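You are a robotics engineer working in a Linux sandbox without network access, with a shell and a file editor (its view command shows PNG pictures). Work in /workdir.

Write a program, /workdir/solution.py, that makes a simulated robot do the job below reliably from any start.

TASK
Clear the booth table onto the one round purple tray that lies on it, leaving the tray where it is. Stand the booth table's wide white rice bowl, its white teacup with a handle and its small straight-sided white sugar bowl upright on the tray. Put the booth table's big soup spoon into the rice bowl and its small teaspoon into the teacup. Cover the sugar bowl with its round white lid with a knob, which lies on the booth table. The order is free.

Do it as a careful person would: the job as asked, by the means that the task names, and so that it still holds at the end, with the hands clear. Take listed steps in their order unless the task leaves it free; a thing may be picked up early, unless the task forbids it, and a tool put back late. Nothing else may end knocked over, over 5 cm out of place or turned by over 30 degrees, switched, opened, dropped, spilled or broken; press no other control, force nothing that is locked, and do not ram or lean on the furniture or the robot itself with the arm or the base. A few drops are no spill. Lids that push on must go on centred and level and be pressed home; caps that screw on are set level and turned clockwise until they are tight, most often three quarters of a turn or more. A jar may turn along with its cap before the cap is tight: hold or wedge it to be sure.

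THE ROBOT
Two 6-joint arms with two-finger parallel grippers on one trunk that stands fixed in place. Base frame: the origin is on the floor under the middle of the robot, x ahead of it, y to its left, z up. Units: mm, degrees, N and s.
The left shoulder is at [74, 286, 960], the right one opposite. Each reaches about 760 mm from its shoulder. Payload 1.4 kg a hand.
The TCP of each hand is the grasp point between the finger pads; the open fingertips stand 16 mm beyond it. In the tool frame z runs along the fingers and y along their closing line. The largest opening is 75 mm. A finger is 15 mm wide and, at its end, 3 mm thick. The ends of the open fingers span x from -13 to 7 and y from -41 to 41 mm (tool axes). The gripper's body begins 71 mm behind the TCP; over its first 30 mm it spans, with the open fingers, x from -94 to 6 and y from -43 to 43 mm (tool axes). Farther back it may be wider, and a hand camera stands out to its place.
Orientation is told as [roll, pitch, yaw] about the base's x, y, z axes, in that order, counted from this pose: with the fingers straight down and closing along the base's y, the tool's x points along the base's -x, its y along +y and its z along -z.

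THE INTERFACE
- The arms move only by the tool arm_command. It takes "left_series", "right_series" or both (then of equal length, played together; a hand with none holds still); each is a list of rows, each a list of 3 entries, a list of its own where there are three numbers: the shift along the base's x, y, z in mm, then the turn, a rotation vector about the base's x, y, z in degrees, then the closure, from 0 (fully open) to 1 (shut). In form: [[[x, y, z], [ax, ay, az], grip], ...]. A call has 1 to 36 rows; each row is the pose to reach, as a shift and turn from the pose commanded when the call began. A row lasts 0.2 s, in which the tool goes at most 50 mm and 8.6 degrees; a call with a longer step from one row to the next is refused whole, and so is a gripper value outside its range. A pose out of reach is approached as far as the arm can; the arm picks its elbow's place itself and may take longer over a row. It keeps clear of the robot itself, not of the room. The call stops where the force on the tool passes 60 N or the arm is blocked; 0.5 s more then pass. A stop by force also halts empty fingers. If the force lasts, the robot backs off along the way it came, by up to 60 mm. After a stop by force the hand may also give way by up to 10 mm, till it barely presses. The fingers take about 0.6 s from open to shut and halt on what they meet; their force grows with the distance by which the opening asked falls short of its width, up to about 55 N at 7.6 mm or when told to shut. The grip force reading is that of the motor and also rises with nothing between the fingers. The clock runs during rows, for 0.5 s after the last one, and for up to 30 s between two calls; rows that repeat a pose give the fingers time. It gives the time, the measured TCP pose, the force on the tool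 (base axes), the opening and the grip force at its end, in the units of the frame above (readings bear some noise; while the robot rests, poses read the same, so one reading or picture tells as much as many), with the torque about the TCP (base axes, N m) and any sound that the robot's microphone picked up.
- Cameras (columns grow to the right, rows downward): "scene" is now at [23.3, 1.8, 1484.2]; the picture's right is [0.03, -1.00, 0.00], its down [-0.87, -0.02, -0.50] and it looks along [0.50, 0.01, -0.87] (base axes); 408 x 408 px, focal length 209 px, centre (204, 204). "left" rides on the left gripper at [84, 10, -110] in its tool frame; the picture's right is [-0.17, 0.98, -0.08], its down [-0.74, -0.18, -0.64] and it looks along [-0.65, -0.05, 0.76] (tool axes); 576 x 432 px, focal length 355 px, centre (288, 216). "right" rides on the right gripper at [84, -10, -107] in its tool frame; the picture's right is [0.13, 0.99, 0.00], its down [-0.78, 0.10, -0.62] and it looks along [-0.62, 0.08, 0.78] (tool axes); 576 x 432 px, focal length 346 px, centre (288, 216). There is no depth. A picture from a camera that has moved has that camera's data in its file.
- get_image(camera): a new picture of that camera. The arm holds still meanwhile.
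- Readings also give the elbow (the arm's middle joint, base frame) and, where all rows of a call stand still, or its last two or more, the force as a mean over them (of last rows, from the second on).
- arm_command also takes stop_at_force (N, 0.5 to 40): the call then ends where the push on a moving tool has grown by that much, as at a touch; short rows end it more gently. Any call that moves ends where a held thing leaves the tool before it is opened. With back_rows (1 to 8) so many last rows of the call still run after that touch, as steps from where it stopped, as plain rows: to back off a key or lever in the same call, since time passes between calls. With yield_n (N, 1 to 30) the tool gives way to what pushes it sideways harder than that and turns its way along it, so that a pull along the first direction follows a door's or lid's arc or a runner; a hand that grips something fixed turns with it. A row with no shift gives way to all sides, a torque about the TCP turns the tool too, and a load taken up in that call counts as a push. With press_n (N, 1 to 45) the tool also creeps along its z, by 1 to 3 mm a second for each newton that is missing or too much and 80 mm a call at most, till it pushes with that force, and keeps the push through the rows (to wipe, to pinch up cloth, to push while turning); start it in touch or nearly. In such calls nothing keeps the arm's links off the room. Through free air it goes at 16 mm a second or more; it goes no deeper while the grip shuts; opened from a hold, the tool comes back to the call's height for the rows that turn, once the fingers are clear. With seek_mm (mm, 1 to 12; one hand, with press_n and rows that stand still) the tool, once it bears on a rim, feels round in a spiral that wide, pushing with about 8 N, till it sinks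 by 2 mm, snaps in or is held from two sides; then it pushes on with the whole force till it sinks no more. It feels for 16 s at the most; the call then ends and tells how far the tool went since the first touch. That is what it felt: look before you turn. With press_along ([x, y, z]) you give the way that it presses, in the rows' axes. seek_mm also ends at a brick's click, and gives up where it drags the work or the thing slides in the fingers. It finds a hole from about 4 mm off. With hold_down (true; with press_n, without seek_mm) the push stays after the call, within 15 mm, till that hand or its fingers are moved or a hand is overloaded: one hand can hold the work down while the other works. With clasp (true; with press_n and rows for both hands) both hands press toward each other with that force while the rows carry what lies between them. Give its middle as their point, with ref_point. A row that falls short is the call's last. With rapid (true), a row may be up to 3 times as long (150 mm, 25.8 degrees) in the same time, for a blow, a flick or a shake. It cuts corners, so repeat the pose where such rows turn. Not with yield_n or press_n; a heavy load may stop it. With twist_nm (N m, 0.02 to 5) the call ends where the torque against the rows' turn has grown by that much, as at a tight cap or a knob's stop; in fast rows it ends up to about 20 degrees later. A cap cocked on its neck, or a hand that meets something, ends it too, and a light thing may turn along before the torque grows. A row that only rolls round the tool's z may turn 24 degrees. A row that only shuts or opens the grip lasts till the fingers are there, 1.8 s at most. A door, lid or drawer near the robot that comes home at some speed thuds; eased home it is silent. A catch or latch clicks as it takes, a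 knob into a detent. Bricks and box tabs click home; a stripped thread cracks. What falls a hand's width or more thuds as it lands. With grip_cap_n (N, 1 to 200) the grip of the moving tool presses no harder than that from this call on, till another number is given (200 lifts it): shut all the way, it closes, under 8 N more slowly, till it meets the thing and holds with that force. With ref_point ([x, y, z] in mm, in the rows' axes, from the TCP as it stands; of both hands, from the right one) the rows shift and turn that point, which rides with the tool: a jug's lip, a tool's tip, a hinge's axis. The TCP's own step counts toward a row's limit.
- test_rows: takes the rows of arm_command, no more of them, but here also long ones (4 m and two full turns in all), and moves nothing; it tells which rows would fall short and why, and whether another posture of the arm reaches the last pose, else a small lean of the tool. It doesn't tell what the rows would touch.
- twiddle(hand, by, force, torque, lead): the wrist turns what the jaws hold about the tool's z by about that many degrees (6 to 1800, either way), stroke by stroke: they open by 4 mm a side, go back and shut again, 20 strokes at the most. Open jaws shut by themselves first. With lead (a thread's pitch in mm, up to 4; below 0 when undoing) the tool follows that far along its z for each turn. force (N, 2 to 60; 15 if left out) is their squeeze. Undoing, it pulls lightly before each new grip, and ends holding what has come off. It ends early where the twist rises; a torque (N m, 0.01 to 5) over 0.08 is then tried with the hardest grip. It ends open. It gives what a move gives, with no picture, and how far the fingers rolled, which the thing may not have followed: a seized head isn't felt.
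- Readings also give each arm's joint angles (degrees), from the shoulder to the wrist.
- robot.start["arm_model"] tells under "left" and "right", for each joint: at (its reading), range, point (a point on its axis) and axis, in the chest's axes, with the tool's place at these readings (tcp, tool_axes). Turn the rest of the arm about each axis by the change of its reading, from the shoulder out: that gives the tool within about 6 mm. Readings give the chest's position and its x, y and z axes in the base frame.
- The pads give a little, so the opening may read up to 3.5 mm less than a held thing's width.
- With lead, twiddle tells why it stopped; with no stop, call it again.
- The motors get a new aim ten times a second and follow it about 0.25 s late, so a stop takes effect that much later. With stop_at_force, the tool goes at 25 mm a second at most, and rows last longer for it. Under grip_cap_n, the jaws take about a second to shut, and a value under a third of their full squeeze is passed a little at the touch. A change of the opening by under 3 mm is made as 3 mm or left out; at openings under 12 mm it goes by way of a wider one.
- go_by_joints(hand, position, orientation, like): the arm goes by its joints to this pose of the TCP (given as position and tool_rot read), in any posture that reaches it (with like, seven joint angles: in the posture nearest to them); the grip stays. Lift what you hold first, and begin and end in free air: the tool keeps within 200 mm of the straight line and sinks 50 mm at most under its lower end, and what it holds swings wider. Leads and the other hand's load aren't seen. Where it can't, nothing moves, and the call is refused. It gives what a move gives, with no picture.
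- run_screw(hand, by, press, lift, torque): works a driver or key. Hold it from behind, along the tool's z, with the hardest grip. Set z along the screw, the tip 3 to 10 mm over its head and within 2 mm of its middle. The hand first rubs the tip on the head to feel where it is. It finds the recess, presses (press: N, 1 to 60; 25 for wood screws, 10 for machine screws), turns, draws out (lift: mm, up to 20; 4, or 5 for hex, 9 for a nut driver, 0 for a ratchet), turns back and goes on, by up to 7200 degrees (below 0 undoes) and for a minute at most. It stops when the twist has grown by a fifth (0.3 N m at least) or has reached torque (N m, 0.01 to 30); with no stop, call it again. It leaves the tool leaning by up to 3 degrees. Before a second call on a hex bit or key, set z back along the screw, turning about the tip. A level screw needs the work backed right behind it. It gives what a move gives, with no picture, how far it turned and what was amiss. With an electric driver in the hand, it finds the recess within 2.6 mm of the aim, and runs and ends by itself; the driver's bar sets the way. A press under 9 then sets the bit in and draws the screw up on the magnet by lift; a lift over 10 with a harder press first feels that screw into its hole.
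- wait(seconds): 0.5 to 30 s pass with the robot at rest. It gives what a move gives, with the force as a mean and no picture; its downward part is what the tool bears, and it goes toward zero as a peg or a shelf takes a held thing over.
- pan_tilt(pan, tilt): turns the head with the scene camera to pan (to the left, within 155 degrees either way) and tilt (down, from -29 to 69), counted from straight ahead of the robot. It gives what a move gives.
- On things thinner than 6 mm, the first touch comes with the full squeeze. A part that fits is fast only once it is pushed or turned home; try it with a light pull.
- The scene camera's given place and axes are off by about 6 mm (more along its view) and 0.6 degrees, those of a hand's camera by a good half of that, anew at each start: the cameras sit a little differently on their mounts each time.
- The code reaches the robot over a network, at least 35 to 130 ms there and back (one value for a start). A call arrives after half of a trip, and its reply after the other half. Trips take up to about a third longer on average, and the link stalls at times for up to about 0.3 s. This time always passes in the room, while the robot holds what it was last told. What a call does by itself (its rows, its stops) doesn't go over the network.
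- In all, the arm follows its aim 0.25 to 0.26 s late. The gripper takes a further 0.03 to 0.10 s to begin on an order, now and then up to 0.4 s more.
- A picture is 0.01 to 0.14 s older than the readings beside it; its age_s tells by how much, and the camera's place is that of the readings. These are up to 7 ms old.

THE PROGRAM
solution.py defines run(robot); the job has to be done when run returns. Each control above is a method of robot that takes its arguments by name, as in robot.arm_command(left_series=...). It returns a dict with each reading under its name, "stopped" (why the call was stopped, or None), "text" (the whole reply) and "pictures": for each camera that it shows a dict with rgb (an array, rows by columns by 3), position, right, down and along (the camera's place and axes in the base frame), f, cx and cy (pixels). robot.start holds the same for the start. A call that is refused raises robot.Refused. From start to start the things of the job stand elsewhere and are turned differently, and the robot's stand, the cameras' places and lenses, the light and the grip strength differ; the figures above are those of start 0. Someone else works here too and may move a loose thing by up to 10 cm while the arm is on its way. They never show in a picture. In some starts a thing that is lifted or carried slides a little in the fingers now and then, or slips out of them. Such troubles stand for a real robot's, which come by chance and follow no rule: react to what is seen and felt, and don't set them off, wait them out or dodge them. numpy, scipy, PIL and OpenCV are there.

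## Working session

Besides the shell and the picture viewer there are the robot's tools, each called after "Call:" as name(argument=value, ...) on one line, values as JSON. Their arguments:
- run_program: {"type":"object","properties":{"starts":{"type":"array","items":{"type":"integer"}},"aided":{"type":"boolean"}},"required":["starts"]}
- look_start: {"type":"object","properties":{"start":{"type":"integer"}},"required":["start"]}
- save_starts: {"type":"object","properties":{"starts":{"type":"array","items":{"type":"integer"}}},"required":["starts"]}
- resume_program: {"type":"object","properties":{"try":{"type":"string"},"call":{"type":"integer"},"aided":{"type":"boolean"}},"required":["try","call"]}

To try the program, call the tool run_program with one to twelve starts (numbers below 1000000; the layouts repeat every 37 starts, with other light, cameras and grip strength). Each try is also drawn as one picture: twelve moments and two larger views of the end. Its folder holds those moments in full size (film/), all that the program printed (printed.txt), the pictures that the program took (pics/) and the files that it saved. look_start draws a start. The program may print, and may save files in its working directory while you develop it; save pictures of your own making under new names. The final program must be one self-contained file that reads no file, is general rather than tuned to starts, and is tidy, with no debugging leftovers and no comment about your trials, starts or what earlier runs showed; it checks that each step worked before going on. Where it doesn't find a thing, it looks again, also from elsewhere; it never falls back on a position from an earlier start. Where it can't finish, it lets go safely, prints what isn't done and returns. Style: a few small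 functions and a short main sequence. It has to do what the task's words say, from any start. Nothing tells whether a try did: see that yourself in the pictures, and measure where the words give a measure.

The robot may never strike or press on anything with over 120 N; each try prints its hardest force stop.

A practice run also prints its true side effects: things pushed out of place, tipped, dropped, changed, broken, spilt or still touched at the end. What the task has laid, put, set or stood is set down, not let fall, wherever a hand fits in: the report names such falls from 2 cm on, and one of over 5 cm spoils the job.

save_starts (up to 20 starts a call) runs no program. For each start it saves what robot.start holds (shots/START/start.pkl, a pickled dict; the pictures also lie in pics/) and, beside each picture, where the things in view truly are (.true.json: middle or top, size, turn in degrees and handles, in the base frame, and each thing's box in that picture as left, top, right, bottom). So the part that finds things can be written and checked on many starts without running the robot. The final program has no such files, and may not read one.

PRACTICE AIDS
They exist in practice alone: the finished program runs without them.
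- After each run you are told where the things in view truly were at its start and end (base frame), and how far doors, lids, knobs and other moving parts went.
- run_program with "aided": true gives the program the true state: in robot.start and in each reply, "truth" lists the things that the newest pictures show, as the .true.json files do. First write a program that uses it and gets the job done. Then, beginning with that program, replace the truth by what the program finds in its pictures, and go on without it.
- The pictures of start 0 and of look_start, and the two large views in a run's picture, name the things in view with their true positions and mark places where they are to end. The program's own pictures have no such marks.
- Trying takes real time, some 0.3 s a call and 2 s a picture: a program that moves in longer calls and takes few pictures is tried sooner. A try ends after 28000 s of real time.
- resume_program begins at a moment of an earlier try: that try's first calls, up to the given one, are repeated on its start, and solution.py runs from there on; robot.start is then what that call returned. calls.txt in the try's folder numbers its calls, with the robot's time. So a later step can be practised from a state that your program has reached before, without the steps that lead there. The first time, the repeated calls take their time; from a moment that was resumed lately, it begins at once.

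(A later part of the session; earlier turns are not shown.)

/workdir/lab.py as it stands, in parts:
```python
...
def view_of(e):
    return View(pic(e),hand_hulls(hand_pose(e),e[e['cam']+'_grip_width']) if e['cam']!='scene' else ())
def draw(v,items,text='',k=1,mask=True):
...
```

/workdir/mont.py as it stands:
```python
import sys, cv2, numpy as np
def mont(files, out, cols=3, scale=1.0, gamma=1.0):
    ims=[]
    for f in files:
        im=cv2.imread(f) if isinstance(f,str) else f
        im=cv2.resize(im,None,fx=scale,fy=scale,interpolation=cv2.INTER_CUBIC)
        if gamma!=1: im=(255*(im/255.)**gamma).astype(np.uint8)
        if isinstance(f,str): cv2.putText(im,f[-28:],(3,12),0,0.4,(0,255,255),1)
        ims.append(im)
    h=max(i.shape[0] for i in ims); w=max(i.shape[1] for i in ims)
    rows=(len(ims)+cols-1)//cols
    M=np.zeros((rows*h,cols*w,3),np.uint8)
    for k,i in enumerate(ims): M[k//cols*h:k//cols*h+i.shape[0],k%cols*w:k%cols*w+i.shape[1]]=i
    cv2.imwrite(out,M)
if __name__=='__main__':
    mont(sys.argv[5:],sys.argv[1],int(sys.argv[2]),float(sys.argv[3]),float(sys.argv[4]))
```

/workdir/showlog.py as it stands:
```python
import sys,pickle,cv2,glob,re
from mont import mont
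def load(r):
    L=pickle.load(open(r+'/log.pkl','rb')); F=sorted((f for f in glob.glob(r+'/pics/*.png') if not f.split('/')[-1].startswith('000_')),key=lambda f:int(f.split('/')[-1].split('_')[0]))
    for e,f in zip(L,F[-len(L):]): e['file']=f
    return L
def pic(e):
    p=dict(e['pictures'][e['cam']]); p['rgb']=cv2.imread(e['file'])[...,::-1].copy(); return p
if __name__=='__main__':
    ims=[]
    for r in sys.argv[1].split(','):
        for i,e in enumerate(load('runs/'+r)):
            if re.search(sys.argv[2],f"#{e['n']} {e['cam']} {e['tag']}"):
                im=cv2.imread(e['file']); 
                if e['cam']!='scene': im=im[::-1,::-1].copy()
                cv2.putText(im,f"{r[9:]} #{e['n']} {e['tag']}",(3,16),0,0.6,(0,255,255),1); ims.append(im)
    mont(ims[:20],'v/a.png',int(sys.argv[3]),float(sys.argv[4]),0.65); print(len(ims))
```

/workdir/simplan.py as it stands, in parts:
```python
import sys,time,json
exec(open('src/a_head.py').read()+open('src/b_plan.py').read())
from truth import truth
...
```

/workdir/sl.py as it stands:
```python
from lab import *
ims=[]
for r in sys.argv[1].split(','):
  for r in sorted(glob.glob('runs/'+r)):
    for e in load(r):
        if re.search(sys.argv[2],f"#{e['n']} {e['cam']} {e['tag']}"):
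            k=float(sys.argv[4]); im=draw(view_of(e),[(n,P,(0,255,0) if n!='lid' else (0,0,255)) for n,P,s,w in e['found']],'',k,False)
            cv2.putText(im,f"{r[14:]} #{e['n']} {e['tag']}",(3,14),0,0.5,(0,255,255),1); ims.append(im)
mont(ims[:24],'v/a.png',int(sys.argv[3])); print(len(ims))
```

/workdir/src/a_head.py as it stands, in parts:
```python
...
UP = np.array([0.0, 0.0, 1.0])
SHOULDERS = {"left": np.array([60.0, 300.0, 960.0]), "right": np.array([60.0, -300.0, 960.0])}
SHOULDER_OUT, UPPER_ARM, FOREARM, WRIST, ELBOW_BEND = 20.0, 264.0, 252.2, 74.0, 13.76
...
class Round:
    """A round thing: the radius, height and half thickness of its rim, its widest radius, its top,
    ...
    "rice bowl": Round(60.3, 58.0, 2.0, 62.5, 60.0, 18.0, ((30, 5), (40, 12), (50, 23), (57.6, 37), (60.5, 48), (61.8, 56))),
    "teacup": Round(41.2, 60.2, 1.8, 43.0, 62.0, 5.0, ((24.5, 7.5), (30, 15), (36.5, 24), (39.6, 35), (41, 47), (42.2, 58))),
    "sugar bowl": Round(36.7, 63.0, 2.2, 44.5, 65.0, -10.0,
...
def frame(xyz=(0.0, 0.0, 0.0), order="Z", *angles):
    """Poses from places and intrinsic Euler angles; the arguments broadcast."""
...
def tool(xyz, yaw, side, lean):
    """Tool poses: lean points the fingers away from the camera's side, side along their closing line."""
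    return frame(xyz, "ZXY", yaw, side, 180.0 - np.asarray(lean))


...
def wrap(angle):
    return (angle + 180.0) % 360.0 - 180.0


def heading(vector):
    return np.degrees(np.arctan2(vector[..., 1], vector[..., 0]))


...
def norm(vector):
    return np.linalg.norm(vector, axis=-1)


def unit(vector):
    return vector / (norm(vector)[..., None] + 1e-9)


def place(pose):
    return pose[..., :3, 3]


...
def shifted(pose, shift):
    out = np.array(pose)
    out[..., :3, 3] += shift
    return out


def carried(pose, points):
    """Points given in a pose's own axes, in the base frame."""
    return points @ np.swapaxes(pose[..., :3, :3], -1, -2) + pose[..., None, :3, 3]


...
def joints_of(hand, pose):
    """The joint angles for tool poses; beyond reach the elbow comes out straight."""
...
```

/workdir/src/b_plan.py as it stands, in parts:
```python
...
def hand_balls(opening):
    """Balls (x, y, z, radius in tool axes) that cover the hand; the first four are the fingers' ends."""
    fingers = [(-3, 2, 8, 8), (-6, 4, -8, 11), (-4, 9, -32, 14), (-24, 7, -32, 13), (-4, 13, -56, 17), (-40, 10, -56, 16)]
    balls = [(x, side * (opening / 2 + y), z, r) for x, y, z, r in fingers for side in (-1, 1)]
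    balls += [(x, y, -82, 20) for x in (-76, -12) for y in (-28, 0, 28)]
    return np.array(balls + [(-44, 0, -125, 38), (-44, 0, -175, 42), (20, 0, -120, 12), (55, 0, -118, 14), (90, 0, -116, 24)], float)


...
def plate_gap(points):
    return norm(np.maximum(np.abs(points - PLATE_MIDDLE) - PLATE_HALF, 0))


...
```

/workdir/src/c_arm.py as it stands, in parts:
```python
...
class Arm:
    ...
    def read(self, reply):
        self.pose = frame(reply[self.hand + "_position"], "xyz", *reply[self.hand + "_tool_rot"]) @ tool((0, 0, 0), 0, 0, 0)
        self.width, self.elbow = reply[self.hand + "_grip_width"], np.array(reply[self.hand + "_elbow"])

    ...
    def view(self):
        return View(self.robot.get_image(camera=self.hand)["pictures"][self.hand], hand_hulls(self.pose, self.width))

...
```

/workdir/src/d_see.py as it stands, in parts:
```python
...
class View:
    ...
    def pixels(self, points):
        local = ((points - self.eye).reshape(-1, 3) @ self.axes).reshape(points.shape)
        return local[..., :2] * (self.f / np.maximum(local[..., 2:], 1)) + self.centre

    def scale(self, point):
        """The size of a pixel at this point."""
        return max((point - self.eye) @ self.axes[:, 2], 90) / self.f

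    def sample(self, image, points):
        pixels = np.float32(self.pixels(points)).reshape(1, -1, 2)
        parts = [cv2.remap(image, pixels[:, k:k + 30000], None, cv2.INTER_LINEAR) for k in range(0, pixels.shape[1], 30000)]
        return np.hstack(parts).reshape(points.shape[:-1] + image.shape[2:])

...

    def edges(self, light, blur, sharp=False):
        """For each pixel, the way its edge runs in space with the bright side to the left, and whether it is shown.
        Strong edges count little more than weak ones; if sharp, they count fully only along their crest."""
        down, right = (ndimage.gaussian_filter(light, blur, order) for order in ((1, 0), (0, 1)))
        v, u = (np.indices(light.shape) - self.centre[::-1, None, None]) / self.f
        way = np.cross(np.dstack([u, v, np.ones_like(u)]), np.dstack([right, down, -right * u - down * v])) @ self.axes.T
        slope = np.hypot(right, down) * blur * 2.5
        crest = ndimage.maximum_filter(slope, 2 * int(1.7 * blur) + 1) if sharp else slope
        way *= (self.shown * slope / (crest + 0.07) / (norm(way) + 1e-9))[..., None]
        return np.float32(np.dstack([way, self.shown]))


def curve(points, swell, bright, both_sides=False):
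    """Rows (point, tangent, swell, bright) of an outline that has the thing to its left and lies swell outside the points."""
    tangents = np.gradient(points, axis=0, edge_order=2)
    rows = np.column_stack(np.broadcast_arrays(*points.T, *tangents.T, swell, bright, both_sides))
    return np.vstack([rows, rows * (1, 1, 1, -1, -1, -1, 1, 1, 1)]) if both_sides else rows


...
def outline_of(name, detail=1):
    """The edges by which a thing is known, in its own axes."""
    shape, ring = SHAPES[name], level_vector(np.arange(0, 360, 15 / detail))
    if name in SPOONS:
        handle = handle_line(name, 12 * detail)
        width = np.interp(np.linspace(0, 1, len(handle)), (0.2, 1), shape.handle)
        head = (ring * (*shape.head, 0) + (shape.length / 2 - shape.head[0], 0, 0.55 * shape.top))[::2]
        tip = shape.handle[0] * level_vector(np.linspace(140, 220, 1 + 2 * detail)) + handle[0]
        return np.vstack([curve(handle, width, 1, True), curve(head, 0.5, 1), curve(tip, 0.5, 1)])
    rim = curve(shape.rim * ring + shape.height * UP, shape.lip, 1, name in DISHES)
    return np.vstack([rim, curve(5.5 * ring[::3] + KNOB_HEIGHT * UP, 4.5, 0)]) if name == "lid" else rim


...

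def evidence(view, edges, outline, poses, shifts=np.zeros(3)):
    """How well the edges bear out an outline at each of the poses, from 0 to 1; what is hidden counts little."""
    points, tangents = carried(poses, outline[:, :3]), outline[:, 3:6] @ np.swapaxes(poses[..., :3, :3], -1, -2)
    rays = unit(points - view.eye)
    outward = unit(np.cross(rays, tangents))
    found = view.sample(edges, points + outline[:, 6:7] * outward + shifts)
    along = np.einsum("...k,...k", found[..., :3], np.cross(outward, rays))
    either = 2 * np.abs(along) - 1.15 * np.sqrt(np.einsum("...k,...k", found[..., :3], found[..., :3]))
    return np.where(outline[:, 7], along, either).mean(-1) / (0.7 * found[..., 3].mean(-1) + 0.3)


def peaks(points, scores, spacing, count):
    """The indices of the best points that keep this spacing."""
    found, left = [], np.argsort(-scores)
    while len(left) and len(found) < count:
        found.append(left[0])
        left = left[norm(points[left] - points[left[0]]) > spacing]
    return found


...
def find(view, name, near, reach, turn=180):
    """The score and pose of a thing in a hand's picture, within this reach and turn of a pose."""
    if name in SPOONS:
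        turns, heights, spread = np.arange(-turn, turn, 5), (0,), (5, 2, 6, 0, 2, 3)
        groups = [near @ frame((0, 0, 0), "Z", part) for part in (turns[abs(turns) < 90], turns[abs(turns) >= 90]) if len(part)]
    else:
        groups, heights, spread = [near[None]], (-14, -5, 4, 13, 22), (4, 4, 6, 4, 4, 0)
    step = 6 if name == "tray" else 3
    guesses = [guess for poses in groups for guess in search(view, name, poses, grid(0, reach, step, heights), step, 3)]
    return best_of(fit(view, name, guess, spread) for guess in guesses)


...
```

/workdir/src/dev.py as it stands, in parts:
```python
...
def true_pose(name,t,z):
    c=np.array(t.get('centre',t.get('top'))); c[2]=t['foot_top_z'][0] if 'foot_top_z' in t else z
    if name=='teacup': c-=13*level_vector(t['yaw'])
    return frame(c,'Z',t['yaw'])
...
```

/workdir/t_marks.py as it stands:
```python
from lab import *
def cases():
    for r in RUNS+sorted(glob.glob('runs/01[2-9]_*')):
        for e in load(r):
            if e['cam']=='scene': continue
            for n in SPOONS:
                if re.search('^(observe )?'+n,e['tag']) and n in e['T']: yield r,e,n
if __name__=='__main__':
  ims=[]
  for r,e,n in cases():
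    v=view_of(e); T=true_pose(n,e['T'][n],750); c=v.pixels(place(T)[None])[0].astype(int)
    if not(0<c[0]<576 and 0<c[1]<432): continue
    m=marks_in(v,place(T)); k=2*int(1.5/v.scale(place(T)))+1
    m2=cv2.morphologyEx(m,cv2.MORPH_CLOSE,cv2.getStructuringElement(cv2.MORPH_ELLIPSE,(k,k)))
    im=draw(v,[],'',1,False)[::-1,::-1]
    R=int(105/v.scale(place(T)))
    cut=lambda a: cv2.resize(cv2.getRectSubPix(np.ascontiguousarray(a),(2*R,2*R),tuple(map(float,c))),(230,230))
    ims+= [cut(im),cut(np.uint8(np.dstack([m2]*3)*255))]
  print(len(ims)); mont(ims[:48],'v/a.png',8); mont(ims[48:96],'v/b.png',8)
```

View /workdir/v/a.png

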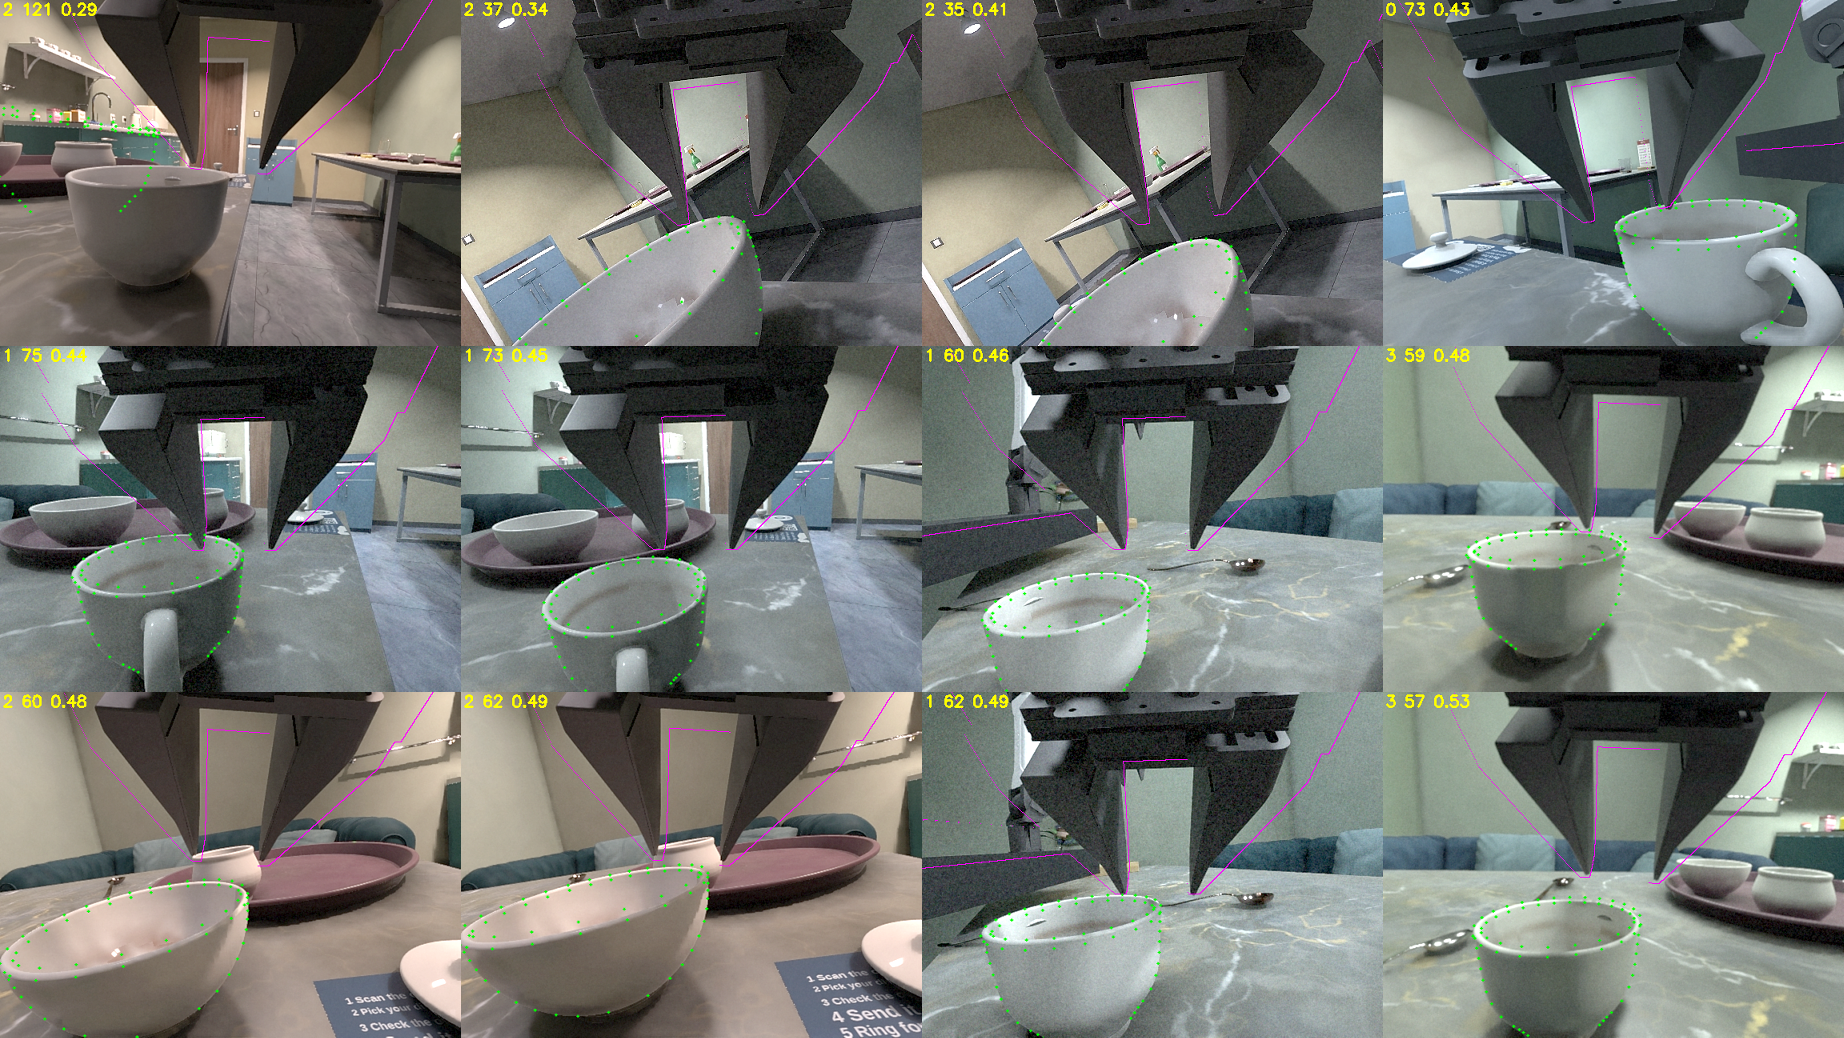

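```bash
cd /workdir && for s in 0 1 3; do echo "== $s"; grep "^#" runs/013_start$s/trace.txt | grep -E "spoon|below" | grep -v survey | cut -c1-160; done; python3 sl.py '013_start[13]' "observe teaspoon 0.[0-3]" 4 0.7
```

```text
== 0
#   119 observe teaspoon 0.54 [260.  207.3 762.4] yaw -172 tilt [ 0.  -0.2] ([264.0, 190.0, 757.0], -174.0, 0, [749.0, 764.0])
# 119 MOVE teaspoon left 1.5  [7.6 0.  0. ] [-31.7   7.   62.8]
#   124 observe teaspoon 0.53 [256.1 189.9 758.5] yaw -171 tilt [-0.3  2.1] ([264.0, 190.0, 757.0], -174.0, 0, [749.0, 764.0])
#   126 observe teaspoon 0.32 [257.9 188.2 760.1] yaw -172 tilt [-0.3  1.9] ([264.0, 190.0, 757.0], -174.0, 0, [749.0, 764.0])
#   128 observe teaspoon 0.31 [253.5 187.7 764.5] yaw -172 tilt [-0.1  1. ] ([264.0, 190.0, 757.0], -174.0, 0, [749.0, 764.0])
#   139 gripped 6.8 teaspoon 0.00 [252.4 188.  757.6] yaw -172 tilt [0. 0.] ([264.0, 191.0, 757.0], -175.0, 0, [749.0, 764.0])
#   142 below teacup -0.00 [647.7  72.4 774.2] yaw -165 tilt [-0.  0.] ([675.0, 69.0, 784.0], 176.0, 0, [753.0, 815.0])
#   142 goal teaspoon 0.00 [688.4  58.3 833. ] yaw 135 tilt [-29.7 -55.6] ([688.0, 54.0, 920.0], 131.0, 61, [854.0, 985.0])
#   152 down False teaspoon 0.00 [685.5  56.8 822.6] yaw 135 tilt [-29.5 -55. ] ([690.0, 55.0, 832.0], 130.0, 61, [766.0, 898.0])
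#   161 observe soup spoon 0.57 [544.6 269.  768.2] yaw -129 tilt [-1.5  1.2] ([543.0, 274.0, 759.0], -132.0, 0, [749.0, 768.0])
# 161 MOVE soup spoon left 1.5  [50.6  0.  10. ] [  7.8 -20.7  59.1]
#   165 observe soup spoon 0.54 [539.9 270.7 762.4] yaw -128 tilt [-1.6  1.3] ([543.0, 274.0, 759.0], -132.0, 0, [749.0, 768.0])
#   167 observe soup spoon 0.39 [545.3 269.7 760.5] yaw -130 tilt [-1.6  1.2] ([543.0, 274.0, 759.0], -132.0, 0, [749.0, 768.0])
#   169 observe soup spoon 0.39 [543.6 268.6 762.4] yaw -130 tilt [-1.8  1.5] ([543.0, 274.0, 759.0], -132.0, 0, [749.0, 768.0])
#   178 gripped 8.6 soup spoon 0.00 [542.3 268.4 760. ] yaw -130 tilt [0.1 0.3] ([543.0, 274.0, 759.0], -132.0, 0, [749.0, 768.0])
#   181 below rice bowl -0.00 [577.4 -53.9 773.8] yaw -45 tilt [-0. -0.] ([612.0, -50.0, 783.0], -77.0, 0, [753.0, 813.0])
#   181 goal soup spoon 0.00 [637.5 -33.  833.6] yaw -150 tilt [ -8.4 -51.6] ([639.0, -27.0, 913.0], -153.0, 52, [837.0, 990.0])
#   189 down True soup spoon 0.00 [636.9 -33.1 833.5] yaw -150 tilt [ -8.6 -51.4] ([639.0, -29.0, 836.0], -154.0, 52, [759.0, 913.0])
== 1
#   121 observe teaspoon 0.53 [201.1  53.  741.9] yaw 3 tilt [ 0.3 -3.1] ([204.0, 51.0, 762.0], 5.0, 0, [755.0, 769.0])
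# 121 MOVE teaspoon left 6.1 RELAY [  3.   0. -40.] [-90.   0. -40.]
#   124 observe teaspoon 0.52 [198.5  47.6 747.7] yaw 5 tilt [ 0.  -0.4] ([204.0, 51.0, 762.0], 5.0, 0, [755.0, 769.0])
#   126 observe teaspoon 0.14 [227.   33.4 743. ] yaw 21 tilt [ 0.4 -0.8] ([217.0, 102.0, 762.0], 6.0, 0, [755.0, 769.0])
# 126 Trouble: the teaspoon is not where it was
#   133 observe teaspoon 0.50 [215.6  97.5 744. ] yaw 7 tilt [ 0.1 -0.9] ([217.0, 102.0, 762.0], 6.0, 0, [755.0, 769.0])
# 133 MOVE teaspoon left 6.2 RELAY [  7.4   0.  -40. ] [-90.   0. -40.]
#   135 observe teaspoon 0.53 [214.2  95.2 741.3] yaw 7 tilt [ 0.4 -3.3] ([217.0, 102.0, 762.0], 6.0, 0, [755.0, 769.0])
#   137 observe teaspoon 0.43 [206.3  97.6 751.9] yaw 7 tilt [ 0.2 -1.8] ([217.0, 102.0, 762.0], 6.0, 0, [755.0, 769.0])
#   139 observe teaspoon 0.42 [211.9  98.4 754.7] yaw 7 tilt [-0.   0.2] ([217.0, 102.0, 762.0], 6.0, 0, [755.0, 769.0])
#   145 gripped 5.7 teaspoon 0.00 [210.6  97.8 769.8] yaw 7 tilt [0.1 0.3] ([216.0, 101.0, 762.0], 7.0, 3, [754.0, 770.0])
#   152 down teaspoon 0.00 [275.8 102.8 770.3] yaw -90 tilt [0.4 0.2] ([279.0, 103.0, 763.0], -90.0, 3, [754.0, 772.0])
#   160 observe teaspoon 0.60 [280.   97.7 754.5] yaw -90 tilt [-0.2  0. ] ([280.0, 103.0, 762.0], -90.0, 0, [755.0, 769.0])
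# 160 MOVE teaspoon right 0.5  [90.4  0.  10. ] [18.1 -9.2 63. ]
#   165 observe teaspoon 0.38 [282.7 116.9 766.2] yaw -93 tilt [-0.4  0. ] ([280.0, 103.0, 762.0], -90.0, 0, [755.0, 769.0])
#   167 observe teaspoon 0.26 [269.  106.9 768. ] yaw -100 tilt [ 0.9 -0.1] ([280.0, 103.0, 762.0], -90.0, 0, [755.0, 769.0])
#   169 observe teaspoon 0.27 [266.7 101.8 770.3] yaw -101 tilt [ 3.5 -0.6] ([280.0, 103.0, 762.0], -90.0, 0, [755.0, 769.0])
#   179 gripped 5.6 teaspoon 0.00 [266.6 100.7 771.2] yaw -101 tilt [-0.4  0.2] ([275.0, 104.0, 762.0], -97.0, 8, [753.0, 772.0])
#   182 below teacup 0.10 [ 728.4 -217.2  817.8] yaw 180 tilt [-0.3  2. ] ([710.0, -252.0, 790.0], 176.0, 0, [759.0, 821.0])
#   182 goal teaspoon 0.00 [ 758.9 -240.5  832.9] yaw -150 tilt [ 10.4 -52.5] ([766.0, -240.0, 897.0], -144.0, 55, [836.0, 959.0])
#   192 down False teaspoon 0.00 [ 757.5 -240.7  825.3] yaw -150 tilt [ 10.4 -52. ] ([768.0, -240.0, 826.0], -144.0, 56, [764.0, 889.0])
#   201 observe soup spoon 0.44 [440.5 216.9 770.1] yaw -7 tilt [-0.1 -1.6] ([438.0, 206.0, 764.0], -5.0, 0, [755.0, 773.0])
# 201 MOVE soup spoon left 1.8  [-6.6  0.  10. ] [ 74.8 -35.4 -34.7]
#   206 observe soup spoon 0.46 [437.2 202.8 767.8] yaw -5 tilt [0.2 1.3] ([438.0, 206.0, 764.0], -5.0, 0, [755.0, 773.0])
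#   208 observe soup spoon 0.35 [440.  203.7 762.9] yaw -4 tilt [-0.1 -1.8] ([438.0, 206.0, 764.0], -5.0, 0, [755.0, 773.0])
#   210 observe soup spoon 0.33 [443.8 202.8 745.9] yaw -4 tilt [0.3 4. ] ([438.0, 206.0, 764.0], -5.0, 0, [755.0, 773.0])
#   215 gripped 8.9 soup spoon 0.00 [446.4 202.6 766.3] yaw -4 tilt [ 0.1 -0.3] ([438.0, 205.0, 764.0], -4.0, 0, [755.0, 774.0])
#   218 below rice bowl 0.27 [651.8 -44.6 775.3] yaw 45 tilt [ 0.3 -1.3] ([642.0, -35.0, 789.0], 167.0, 0, [759.0, 819.0])
#   218 goal soup spoon 0.00 [607.6 -73.2 831. ] yaw 45 tilt [-52.7 -14.3] ([602.0, -74.0, 886.0], 47.0, 53, [817.0, 956.0])
#   228 down False soup spoon 0.00 [607.3 -72.1 821.6] yaw 45 tilt [-52.6 -14.3] ([604.0, -76.0, 820.0], 45.0, 54, [752.0, 889.0])
== 3
#   105 observe teaspoon 0.50 [249.3 208.1 755.3] yaw 16 tilt [-0.2  0.6] ([260.0, 193.0, 767.0], 17.0, 0, [760.0, 774.0])
# 105 MOVE teaspoon left 6.0 RELAY [ 16.1   0.  -40. ] [-90.   0. -40.]
#   108 observe teaspoon 0.55 [248.5 193.5 766.4] yaw 18 tilt [-0.3  1.1] ([260.0, 193.0, 767.0], 17.0, 0, [760.0, 774.0])
#   110 observe teaspoon 0.37 [255.7 193.3 769.6] yaw 17 tilt [ 0.  -0.1] ([260.0, 193.0, 767.0], 17.0, 0, [760.0, 774.0])
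#   112 observe teaspoon 0.44 [253.6 192.5 763.5] yaw 18 tilt [-0.   0.1] ([260.0, 193.0, 767.0], 17.0, 0, [760.0, 774.0])
#   118 gripped 7.4 teaspoon 0.00 [252.3 192.9 777.3] yaw 18 tilt [-0.1 -0. ] ([258.0, 195.0, 773.0], 17.0, 7, [757.0, 788.0])
#   125 down teaspoon 0.00 [297.3 128.  779.2] yaw -90 tilt [0.8 0.7] ([294.0, 117.0, 774.0], -90.0, 9, [756.0, 792.0])
#   133 observe teaspoon 0.61 [282.8 116.5 765.5] yaw -89 tilt [-0.2  0. ] ([293.0, 119.0, 767.0], -90.0, 5, [759.0, 775.0])
# 133 MOVE teaspoon right 1.6  [90.8  0.  20. ] [-0.  0. 82.]
#   138 observe teaspoon 0.30 [286.6 122.3 798.6] yaw -91 tilt [-3.2 -0. ] ([293.0, 119.0, 767.0], -90.0, 5, [759.0, 775.0])
# 138 Trouble: the teaspoon is not where it was
#   145 observe teaspoon 0.55 [287.8 134.8 773. ] yaw -91 tilt [1.1 0. ] ([293.0, 119.0, 767.0], -90.0, 5, [759.0, 775.0])
# 145 MOVE teaspoon right 1.9  [89.2  0.  20. ] [-0.  0. 82.]
#   149 observe teaspoon 0.43 [279.9 132.8 787.2] yaw -92 tilt [-3.2  0. ] ([293.0, 119.0, 767.0], -90.0, 5, [759.0, 775.0])
#   151 observe teaspoon 0.30 [279.6 120.7 783.3] yaw -97 tilt [ 0.8 -0.1] ([293.0, 119.0, 767.0], -90.0, 5, [759.0, 775.0])
#   153 observe teaspoon 0.23 [280.3 122.2 784.9] yaw -97 tilt [-2.   0.2] ([293.0, 119.0, 767.0], -90.0, 5, [759.0, 775.0])
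# 153 Trouble: the teaspoon is not where it was
#   160 observe teaspoon 0.50 [288.6 133.3 771.9] yaw -91 tilt [ 2.1 -0.1] ([293.0, 119.0, 767.0], -90.0, 5, [759.0, 775.0])
# 160 MOVE teaspoon right 3.4  [89.2  0.  20. ] [-0.  0. 82.]
#   164 observe teaspoon 0.45 [280.  134.9 782.7] yaw -92 tilt [-4.1  0.1] ([293.0, 119.0, 767.0], -90.0, 5, [759.0, 775.0])
#   166 observe teaspoon 0.28 [280.  118.9 782.3] yaw -96 tilt [ 1.2 -0.1] ([293.0, 119.0, 767.0], -90.0, 5, [759.0, 775.0])
#   168 observe teaspoon 0.15 [278.9 114.8 776.7] yaw -95 tilt [-2.8  0.3] ([293.0, 119.0, 767.0], -90.0, 5, [759.0, 775.0])
# 168 Trouble: the teaspoon is not where it was
#   175 observe teaspoon 0.49 [288.9 133.9 771.2] yaw -91 tilt [ 2.5 -0.1] ([293.0, 119.0, 767.0], -90.0, 5, [759.0, 775.0])
# 175 MOVE teaspoon right 4.9  [89.3  0.  20. ] [-0.  0. 82.]
#   179 observe teaspoon 0.46 [279.4 136.  781.8] yaw -91 tilt [-3.5  0. ] ([293.0, 119.0, 767.0], -90.0, 5, [759.0, 775.0])
#   181 observe teaspoon 0.28 [280.1 131.2 774.9] yaw -97 tilt [ 0.3 -0. ] ([293.0, 119.0, 767.0], -90.0, 5, [759.0, 775.0])
#   183 observe teaspoon 0.20 [279.2 129.6 775.1] yaw -97 tilt [ 0.4 -0. ] ([293.0, 119.0, 767.0], -90.0, 5, [759.0, 775.0])
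# 183 Trouble: the teaspoon is not where it was
#   190 observe teaspoon 0.51 [289.6 131.6 759.1] yaw -91 tilt [-0.8  0. ] ([293.0, 119.0, 767.0], -90.0, 5, [759.0, 775.0])
# 190 MOVE teaspoon left 5.2 RELAY [-91.3   0.    0. ] [-150.    0.    0.]
#   193 observe teaspoon 0.52 [292.3 130.  761.2] yaw -90 tilt [ 0.1 -0. ] ([293.0, 119.0, 767.0], -90.0, 5, [759.0, 775.0])
#   195 observe teaspoon 0.44 [295.1 124.  758.3] yaw -89 tilt [-0.8 -0. ] ([293.0, 119.0, 767.0], -90.0, 5, [759.0, 775.0])
#   197 observe teaspoon 0.36 [294.5 122.2 754.1] yaw -89 tilt [3.  0.1] ([293.0, 119.0, 767.0], -90.0, 5, [759.0, 775.0])
#   203 gripped 6.8 teaspoon 0.00 [291.6 124.1 768.5] yaw -89 tilt [0.2 0.4] ([290.0, 119.0, 767.0], -91.0, 3, [759.0, 775.0])
#   210 down teaspoon 0.00 [298.2  84.7 766.2] yaw -150 tilt [0.5 0.1] ([295.0, 81.0, 767.0], -152.0, 3, [759.0, 775.0])
#   218 observe soup spoon 0.55 [506.6 337.3 756.3] yaw 33 tilt [ 1.  -1.7] ([504.0, 328.0, 769.0], 32.0, 0, [760.0, 778.0])
# 218 MOVE soup spoon left 1.8  [33.3  0.  10. ] [-119.8   35.4  -34.7]
#   222 observe soup spoon 0.52 [493.7 328.2 767.8] yaw 33 tilt [-0.4  0.6] ([504.0, 328.0, 769.0], 32.0, 0, [760.0, 778.0])
#   224 observe soup spoon 0.40 [502.5 329.1 759.7] yaw 34 tilt [ 1.2 -1.8] ([504.0, 328.0, 769.0], 32.0, 0, [760.0, 778.0])
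#   226 observe soup spoon 0.37 [506.  330.  752.6] yaw 34 tilt [ 0.4 -0.6] ([504.0, 328.0, 769.0], 32.0, 0, [760.0, 778.0])
#   231 gripped 9.2 soup spoon 0.00 [503.8 329.4 768.2] yaw 34 tilt [-0.1  0.5] ([503.0, 329.0, 769.0], 33.0, 0, [760.0, 779.0])
#   234 below rice bowl 0.19 [694.4 140.3 778.5] yaw 15 tilt [-0.  -1.9] ([696.0, 111.0, 794.0], 26.0, 0, [764.0, 824.0])
#   234 goal soup spoon 0.00 [697.8 164.8 829. ] yaw -90 tilt [ 27.2 -47.4] ([693.0, 165.0, 898.0], -89.0, 57, [827.0, 969.0])
#   241 down True soup spoon 0.00 [696.8 165.6 834.8] yaw -90 tilt [ 27.3 -47. ] ([695.0, 164.0, 839.0], -89.0, 58, [768.0, 911.0])
13
```

View /workdir/v/a.png

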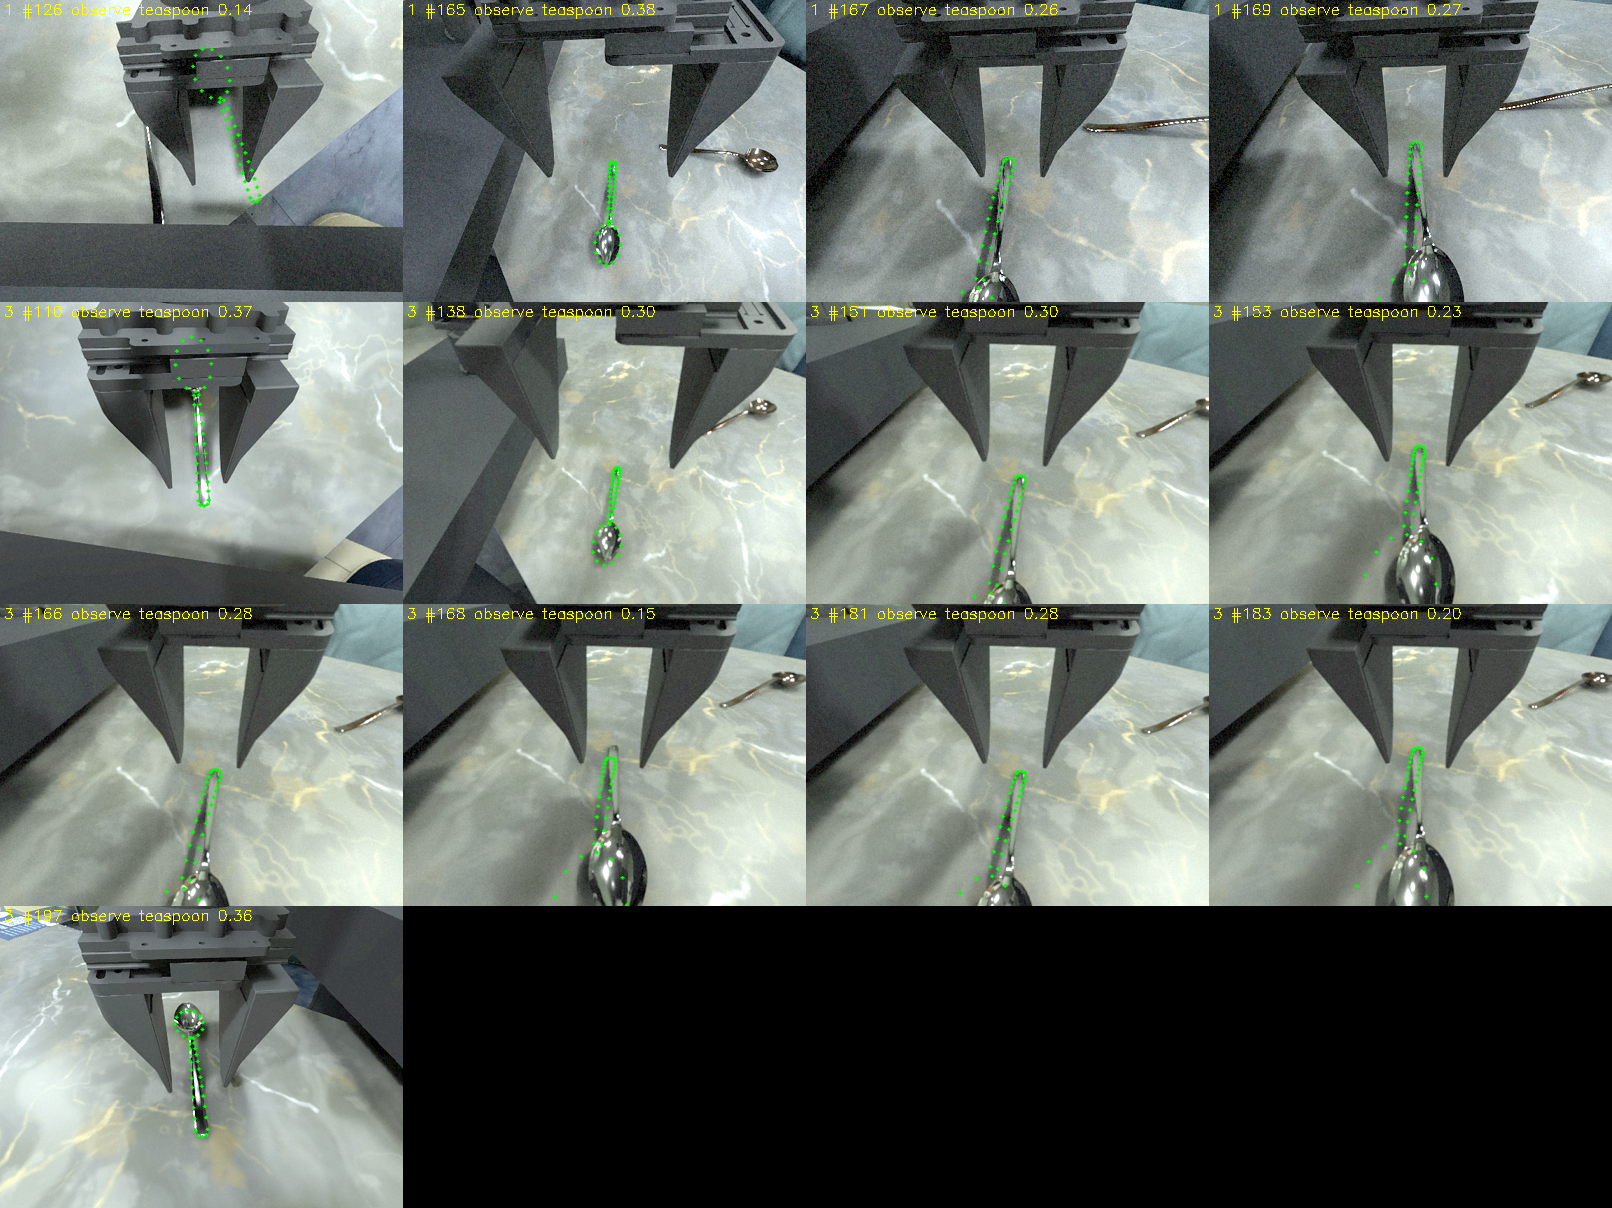

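```bash
cd /workdir && grep -E "^(47|49|95|118|120) " runs/013_start2/trace.txt | cut -c1-150; python3 - <<'EOF'
from lab import *
import ast
B=hand_balls(36)
L=[]
for r in sorted(glob.glob('runs/01[23]_*')+glob.glob('runs/008_*')):
  for l in open(r+'/trace.txt'):
    m=re.match(r'(\d+) [\d.]+ ([lr]) \d+ \[.*?\] (\[.*?\]) (\[.*?\])',l)
    if m:
        h='left' if m[2]=='l' else 'right'; P=frame(ast.literal_eval(m[3]),'xyz',*ast.literal_eval(m[4]))@tool((0,0,0),0,0,0)
        g=plate_gap(carried(P,B[:,:3]))-B[:,3]; q=joints_of(h,P)
        W=place(frame(SHOULDERS[h],"Z",q[0])@frame((SHOULDER_OUT,0,0),"Y",q[1])@frame(UPPER_ARM*UP,"Y",q[2]-ELBOW_BEND)@frame(FOREARM*UP))
        L.append((g.min(),r[5:],m[1],B[g.argmin()],carried(P,B[:,:3])[g.argmin()],'W',W,plate_gap(W).round(),'body' in l,q))
for x in sorted(L,key=lambda x:x[0])[:22]+[x for x in L if x[-2]]: print('%.0f'%x[0],*x[1:])
EOF
```

```text
47 115.7 r 8 [   9.4  -60.  -119.2] [299.2, -117.9, 856.3] [8.5, -47.2, -39.3] F [-0.3, 1.3, 1.8] w 36.0 0.0 
49 117.1 r 5 [  5.7 -10.5 -16.8] [299.3, -118.1, 856.1] [8.5, -47.2, -39.3] F [0.0, -0.2, 1.9] w 36.0 0.1 ["right hand out of reach, approached as far
95 218.2 r 9 [   6.1  -41.6 -128. ] [307.5, -126.9, 859.8] [7.5, -48.1, -25.1] F [0.8, -0.2, 2.3] w 36.0 0.1 ["right hand out of reach, approached as 
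118 270.1 r 9 [  -4.   -35.9 -125.1] [295.5, -116.4, 854.9] [7.3, -47.1, -53.7] F [0.6, -0.4, 2.0] w 36.0 0.0 
120 272.3 r 5 [ -2.2  -7.8 -19. ] [292.8, -123.7, 833.1] [5.6, -47.9, -51.9] F [0.1, 0.3, 1.2] w 36.0 0.0 
-16 013_start2 97 [  90.    0. -116.   24.] [168.1 -84.2 896.5] W [ 193.6 -135.4 1097.1] 203.0 False [ 50.9  -5.8 139.4  21.9 -43.4 -62.6]
-15 013_start2 96 [  90.    0. -116.   24.] [168.6 -79.6 868.9] W [ 194.2 -131.7 1069.4] 176.0 False [ 51.4  -0.9 142.4  14.1 -43.4 -63.4]
-15 013_start2 95 [  90.    0. -116.   24.] [169.1 -78.8 869.6] W [ 194.8 -130.8 1070.1] 177.0 True [ 51.5  -0.7 142.1  14.4 -43.4 -63.4]
-11 013_start2 51 [  90.    0. -116.   24.] [173.3 -42.8 894.8] W [ 207.   -88.  1100.7] 209.0 False [ 55.3   3.8 129.   40.3 -47.4 -87.2]
-8 013_start2 50 [  90.    0. -116.   24.] [175.8 -39.9 866.8] W [ 207.9  -87.7 1072.4] 182.0 False [ 55.1   7.7 132.3  32.5 -47.4 -87.3]
-8 013_start2 47 [  90.    0. -116.   24.] [175.9 -39.1 868.2] W [ 207.7  -87.5 1073.7] 183.0 False [ 55.2   7.5 132.2  32.6 -47.3 -87.4]
-8 013_start2 49 [  90.    0. -116.   24.] [176.  -39.3 868. ] W [ 207.8  -87.8 1073.5] 183.0 True [ 55.1   7.5 132.2  32.5 -47.3 -87.3]
10 013_start2 123 [  90.    0. -116.   24.] [193.6 -19.8 870.2] W [ 230.6  -51.8 1076. ] 192.0 False [  55.5   15.5  121.6   54.1  -47.3 -109.7]
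10 013_start2 120 [  90.    0. -116.   24.] [193.8 -15.8 843.7] W [ 230.5  -48.4 1049.3] 168.0 False [  55.9   19.6  123.4   48.3  -47.1 -110.2]
11 013_start2 122 [  90.    0. -116.   24.] [194.3 -16.9 842.8] W [ 230.8  -49.4 1048.5] 167.0 False [  55.7   19.6  123.6   47.9  -47.3 -110. ]
13 013_start2 118 [  90.    0. -116.   24.] [197.5  -7.8 867.3] W [ 232.2  -44.4 1072.2] 189.0 False [  56.    17.3  120.2   53.1  -46.6 -111.1]
21 013_start0 130 [  90.    0. -116.   24.] [204.3 180.8 902.9] W [ 337.4  199.7 1026.7] 220.0 False [-19.9  21.6 127.3  31.4   0.1  28.1]
21 013_start0 132 [  90.    0. -116.   24.] [204.7 181.  894.9] W [ 338.1  199.3 1018.5] 216.0 False [-19.9  23.1 127.6  29.6   0.   27.9]
21 013_start0 139 [  90.    0. -116.   24.] [204.8 181.5 883.6] W [ 337.6  199.7 1007.9] 209.0 False [-19.9  24.9 128.3  26.8   0.   27.7]
21 013_start0 134 [  90.    0. -116.   24.] [205.1 181.5 886.1] W [ 338.7  199.8 1009.5] 211.0 False [-19.8  24.8 127.9  27.7  -0.   27.8]
21 013_start0 136 [  90.    0. -116.   24.] [205.3 181.2 882. ] W [ 338.7  199.4 1005.6] 209.0 False [-19.8  25.5 128.1  26.7  -0.1  27.7]
21 013_start0 135 [  90.    0. -116.   24.] [205.3 181.4 882.4] W [ 338.8  199.5 1006. ] 209.0 False [-19.8  25.4 128.1  26.9   0.   27.7]
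21 013_start0 138 [  90.    0. -116.   24.] [205.3 181.4 883.2] W [ 337.8  200.  1007.8] 209.0 False [-19.8  24.9 128.3  26.7  -0.   27.7]
22 013_start0 137 [  90.    0. -116.   24.] [205.6 181.5 881.9] W [ 339.   199.9 1005.5] 209.0 False [-19.7  25.5 128.1  26.7  -0.1  27.7]
22 013_start0 131 [  90.    0. -116.   24.] [205.6 181.8 899.1] W [ 339.7  199.6 1022. ] 219.0 False [-19.8  22.7 127.   30.9  -0.   27.5]
22 013_start0 133 [  90.    0. -116.   24.] [205.8 180.9 890.4] W [ 339.3  199.5 1013.8] 214.0 False [-19.8  24.1 127.6  28.8  -0.   27.9]
23 013_start0 129 [  90.    0. -116.   24.] [206.1 181.6 908.1] W [ 338.4  200.  1032.9] 224.0 False [-19.8  20.7 126.7  32.4   0.   27.6]
-8 013_start2 49 [  90.    0. -116.   24.] [176.  -39.3 868. ] W [ 207.8  -87.8 1073.5] 183.0 True [ 55.1   7.5 132.2  32.5 -47.3 -87.3]
-15 013_start2 95 [  90.    0. -116.   24.] [169.1 -78.8 869.6] W [ 194.8 -130.8 1070.1] 177.0 True [ 51.5  -0.7 142.1  14.4 -43.4 -63.4]
```

```bash
cd /workdir && python3 - <<'EOF'
s=open('src/d_see.py').read()
a=s.index('def evidence('); b=s.index('def peaks')
s=s[:a]+'''def evidence(view, edges, outline, poses, shifts=np.zeros(3)):
    """How well the edges bear out an outline at each of the poses, from 0 to 1; what is hidden counts little."""
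    total = shown = 0.0
    for bright in np.unique(outline[:, 7]):
        rows = outline[outline[:, 7] == bright]
        points, tangents = carried(poses, rows[:, :3]), rows[:, 3:6] @ np.swapaxes(poses[..., :3, :3], -1, -2)
        rays = unit(points - view.eye)
        outward = unit(np.cross(rays, tangents))
        found = view.sample(edges[int(bright)], points + rows[:, 6:7] * outward + shifts)
        along = np.einsum("...k,...k", found[..., :3], np.cross(outward, rays))
        if not bright:
            along = 2 * np.abs(along) - 1.15 * np.sqrt(np.einsum("...k,...k", found[..., :3], found[..., :3]))
        total, shown = total + along.sum(-1), shown + found[..., 3].sum(-1)
    return total / (0.7 * shown + 0.3 * len(outline))


'''+s[b:]
s=s.replace('''    def edges(self, light, blur, sharp=False):
''','''    def edges(self, showing, blur, sharp=False):
        """The edges of the picture's brightness, and those of an image that shows a thing bright."""
        plain = self.edges_of(self.light, blur, sharp)
        return plain, plain if showing is self.light else self.edges_of(showing, blur, sharp)

    def edges_of(self, light, blur, sharp):
''')
s=s.replace('''        return np.vstack([curve(handle, width, 1, True), curve(head, 0.5, 1), curve(tip, 0.5, 1)])''','''        return np.vstack([part for bright in (0, 1)
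                          for part in (curve(handle, width, bright, True), curve(head, 0.5, bright), curve(tip, 0.5, bright))])''')
s=s.replace("(0,), (5, 2, 6, 0, 2, 3)","(0,), (5, 2, 4, 0, 1.5, 2)")
open('src/d_see.py','w').write(s)
s=open('src/a_head.py').read()
s=s.replace('Round(41.2, 60.2, 1.8, 43.0, 62.0, 5.0, ((24.5, 7.5), (30, 15), (36.5, 24), (39.6, 35), (41, 47), (42.2, 58)))','Round(42.3, 60.2, 1.8, 44.0, 62.0, 5.0, ((25, 6), (31, 14), (37.5, 23), (40.6, 34), (42.1, 47), (43.3, 58)))')
open('src/a_head.py','w').write(s)
EOF
cat > t_spoon.py <<'EOF'
from t_marks import *
ims=[]; rng=np.random.default_rng(1); S={0:[],1:[]}
for i,(r,e,n) in enumerate(cases()):
    if i%2!=int(sys.argv[1]): continue
    v=view_of(e); T=true_pose(n,e['T'][n],750); c=v.pixels(place(T)[None])[0].astype(int)
    if not(60<c[0]<516 and 0<c[1]<432): continue
    near=norm(v.eye-place(T))<230
    N=shifted(T,rng.normal(0,5,3))@frame((0,0,0),'Z',rng.normal(0,2))
    t=time.time(); s,P=find(v,n,N,*((21,10) if near else (60,180))); t=time.time()-t
    sf=max(find(v,n,shifted(N,k*(50 if near else 110)*N[:3,1]),*((21,10) if near else (60,180)))[0] for k in (-1,1))
    dy=wrap(heading(P[:3,0])-heading(T[:3,0])); S[near].append((s,sf,*((place(P)-place(T))@T[:3,:3]),dy,t))
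    im=draw(v,[(n,P,(0,255,0))],'',1,False)[::-1,::-1]; R=min(int(105/v.scale(place(T))),215); c=np.clip(c,R,(576-R,432-R))
    im=cv2.resize(cv2.getRectSubPix(np.ascontiguousarray(im),(2*R,2*R),tuple(map(float,c))),(300,300)); cv2.putText(im,'%s %d %.2f %.0f'%(r[14:],e['n'],s,dy),(3,18),0,0.65,(0,255,255),2); ims.append((s+0.1*near-abs(dy)/40,im))
np.set_printoptions(precision=2)
for k in S: a=np.array(S[k]); print(k,len(a),'true',np.sort(a[:,0])[:6],'false',np.sort(a[:,1])[-6:],'\n  mean',a[:,2:].mean(0),'std',a[:,2:].std(0),'max',abs(a[:,2:]).max(0))
mont([i for s,i in sorted(ims,key=lambda a:a[0])[:6]],'v/s%s.png'%sys.argv[1],6)
EOF
python3 t_spoon.py 0 > /tmp/a.txt 2>&1 & python3 t_spoon.py 1 > /tmp/b.txt 2>&1; wait; cat /tmp/a.txt /tmp/b.txt; python3 -c "
import cv2,numpy as np; cv2.imwrite('v/a.png',np.vstack([cv2.imread('v/s0.png'),cv2.imread('v/s1.png')]))"
```

```text
0 29 true [0.49 0.5  0.51 0.51 0.51 0.53] false [0.28 0.28 0.31 0.32 0.33 0.36] 
  mean [-2.33  0.06 -1.41  0.21  2.5 ] std [8.16 6.17 5.32 1.6  0.11] max [17.95 17.12 12.77  3.84  2.72]
1 16 true [0.34 0.35 0.35 0.35 0.36 0.36] false [0.15 0.15 0.15 0.18 0.19 0.19] 
  mean [-1.38 -2.66 -4.38 -1.25  1.1 ] std [8.58 8.16 6.49 3.81 0.05] max [20.56 16.69 11.6   9.42  1.24]
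0 23 true [0.28 0.47 0.49 0.5  0.5  0.51] false [0.25 0.27 0.29 0.31 0.35 0.49] 
  mean [-6.33 -0.75 -1.04  0.    2.5 ] std [10.26  7.33  4.93  1.64  0.09] max [31.11 18.14  9.42  3.72  2.67]
1 23 true [0.26 0.29 0.29 0.35 0.35 0.39] false [0.15 0.18 0.18 0.19 0.24 0.32] 
  mean [-4.08 -2.71 -7.02 -0.2   1.1 ] std [6.98 5.81 5.53 2.95 0.05] max [20.06 15.55 17.93  9.36  1.23]
```

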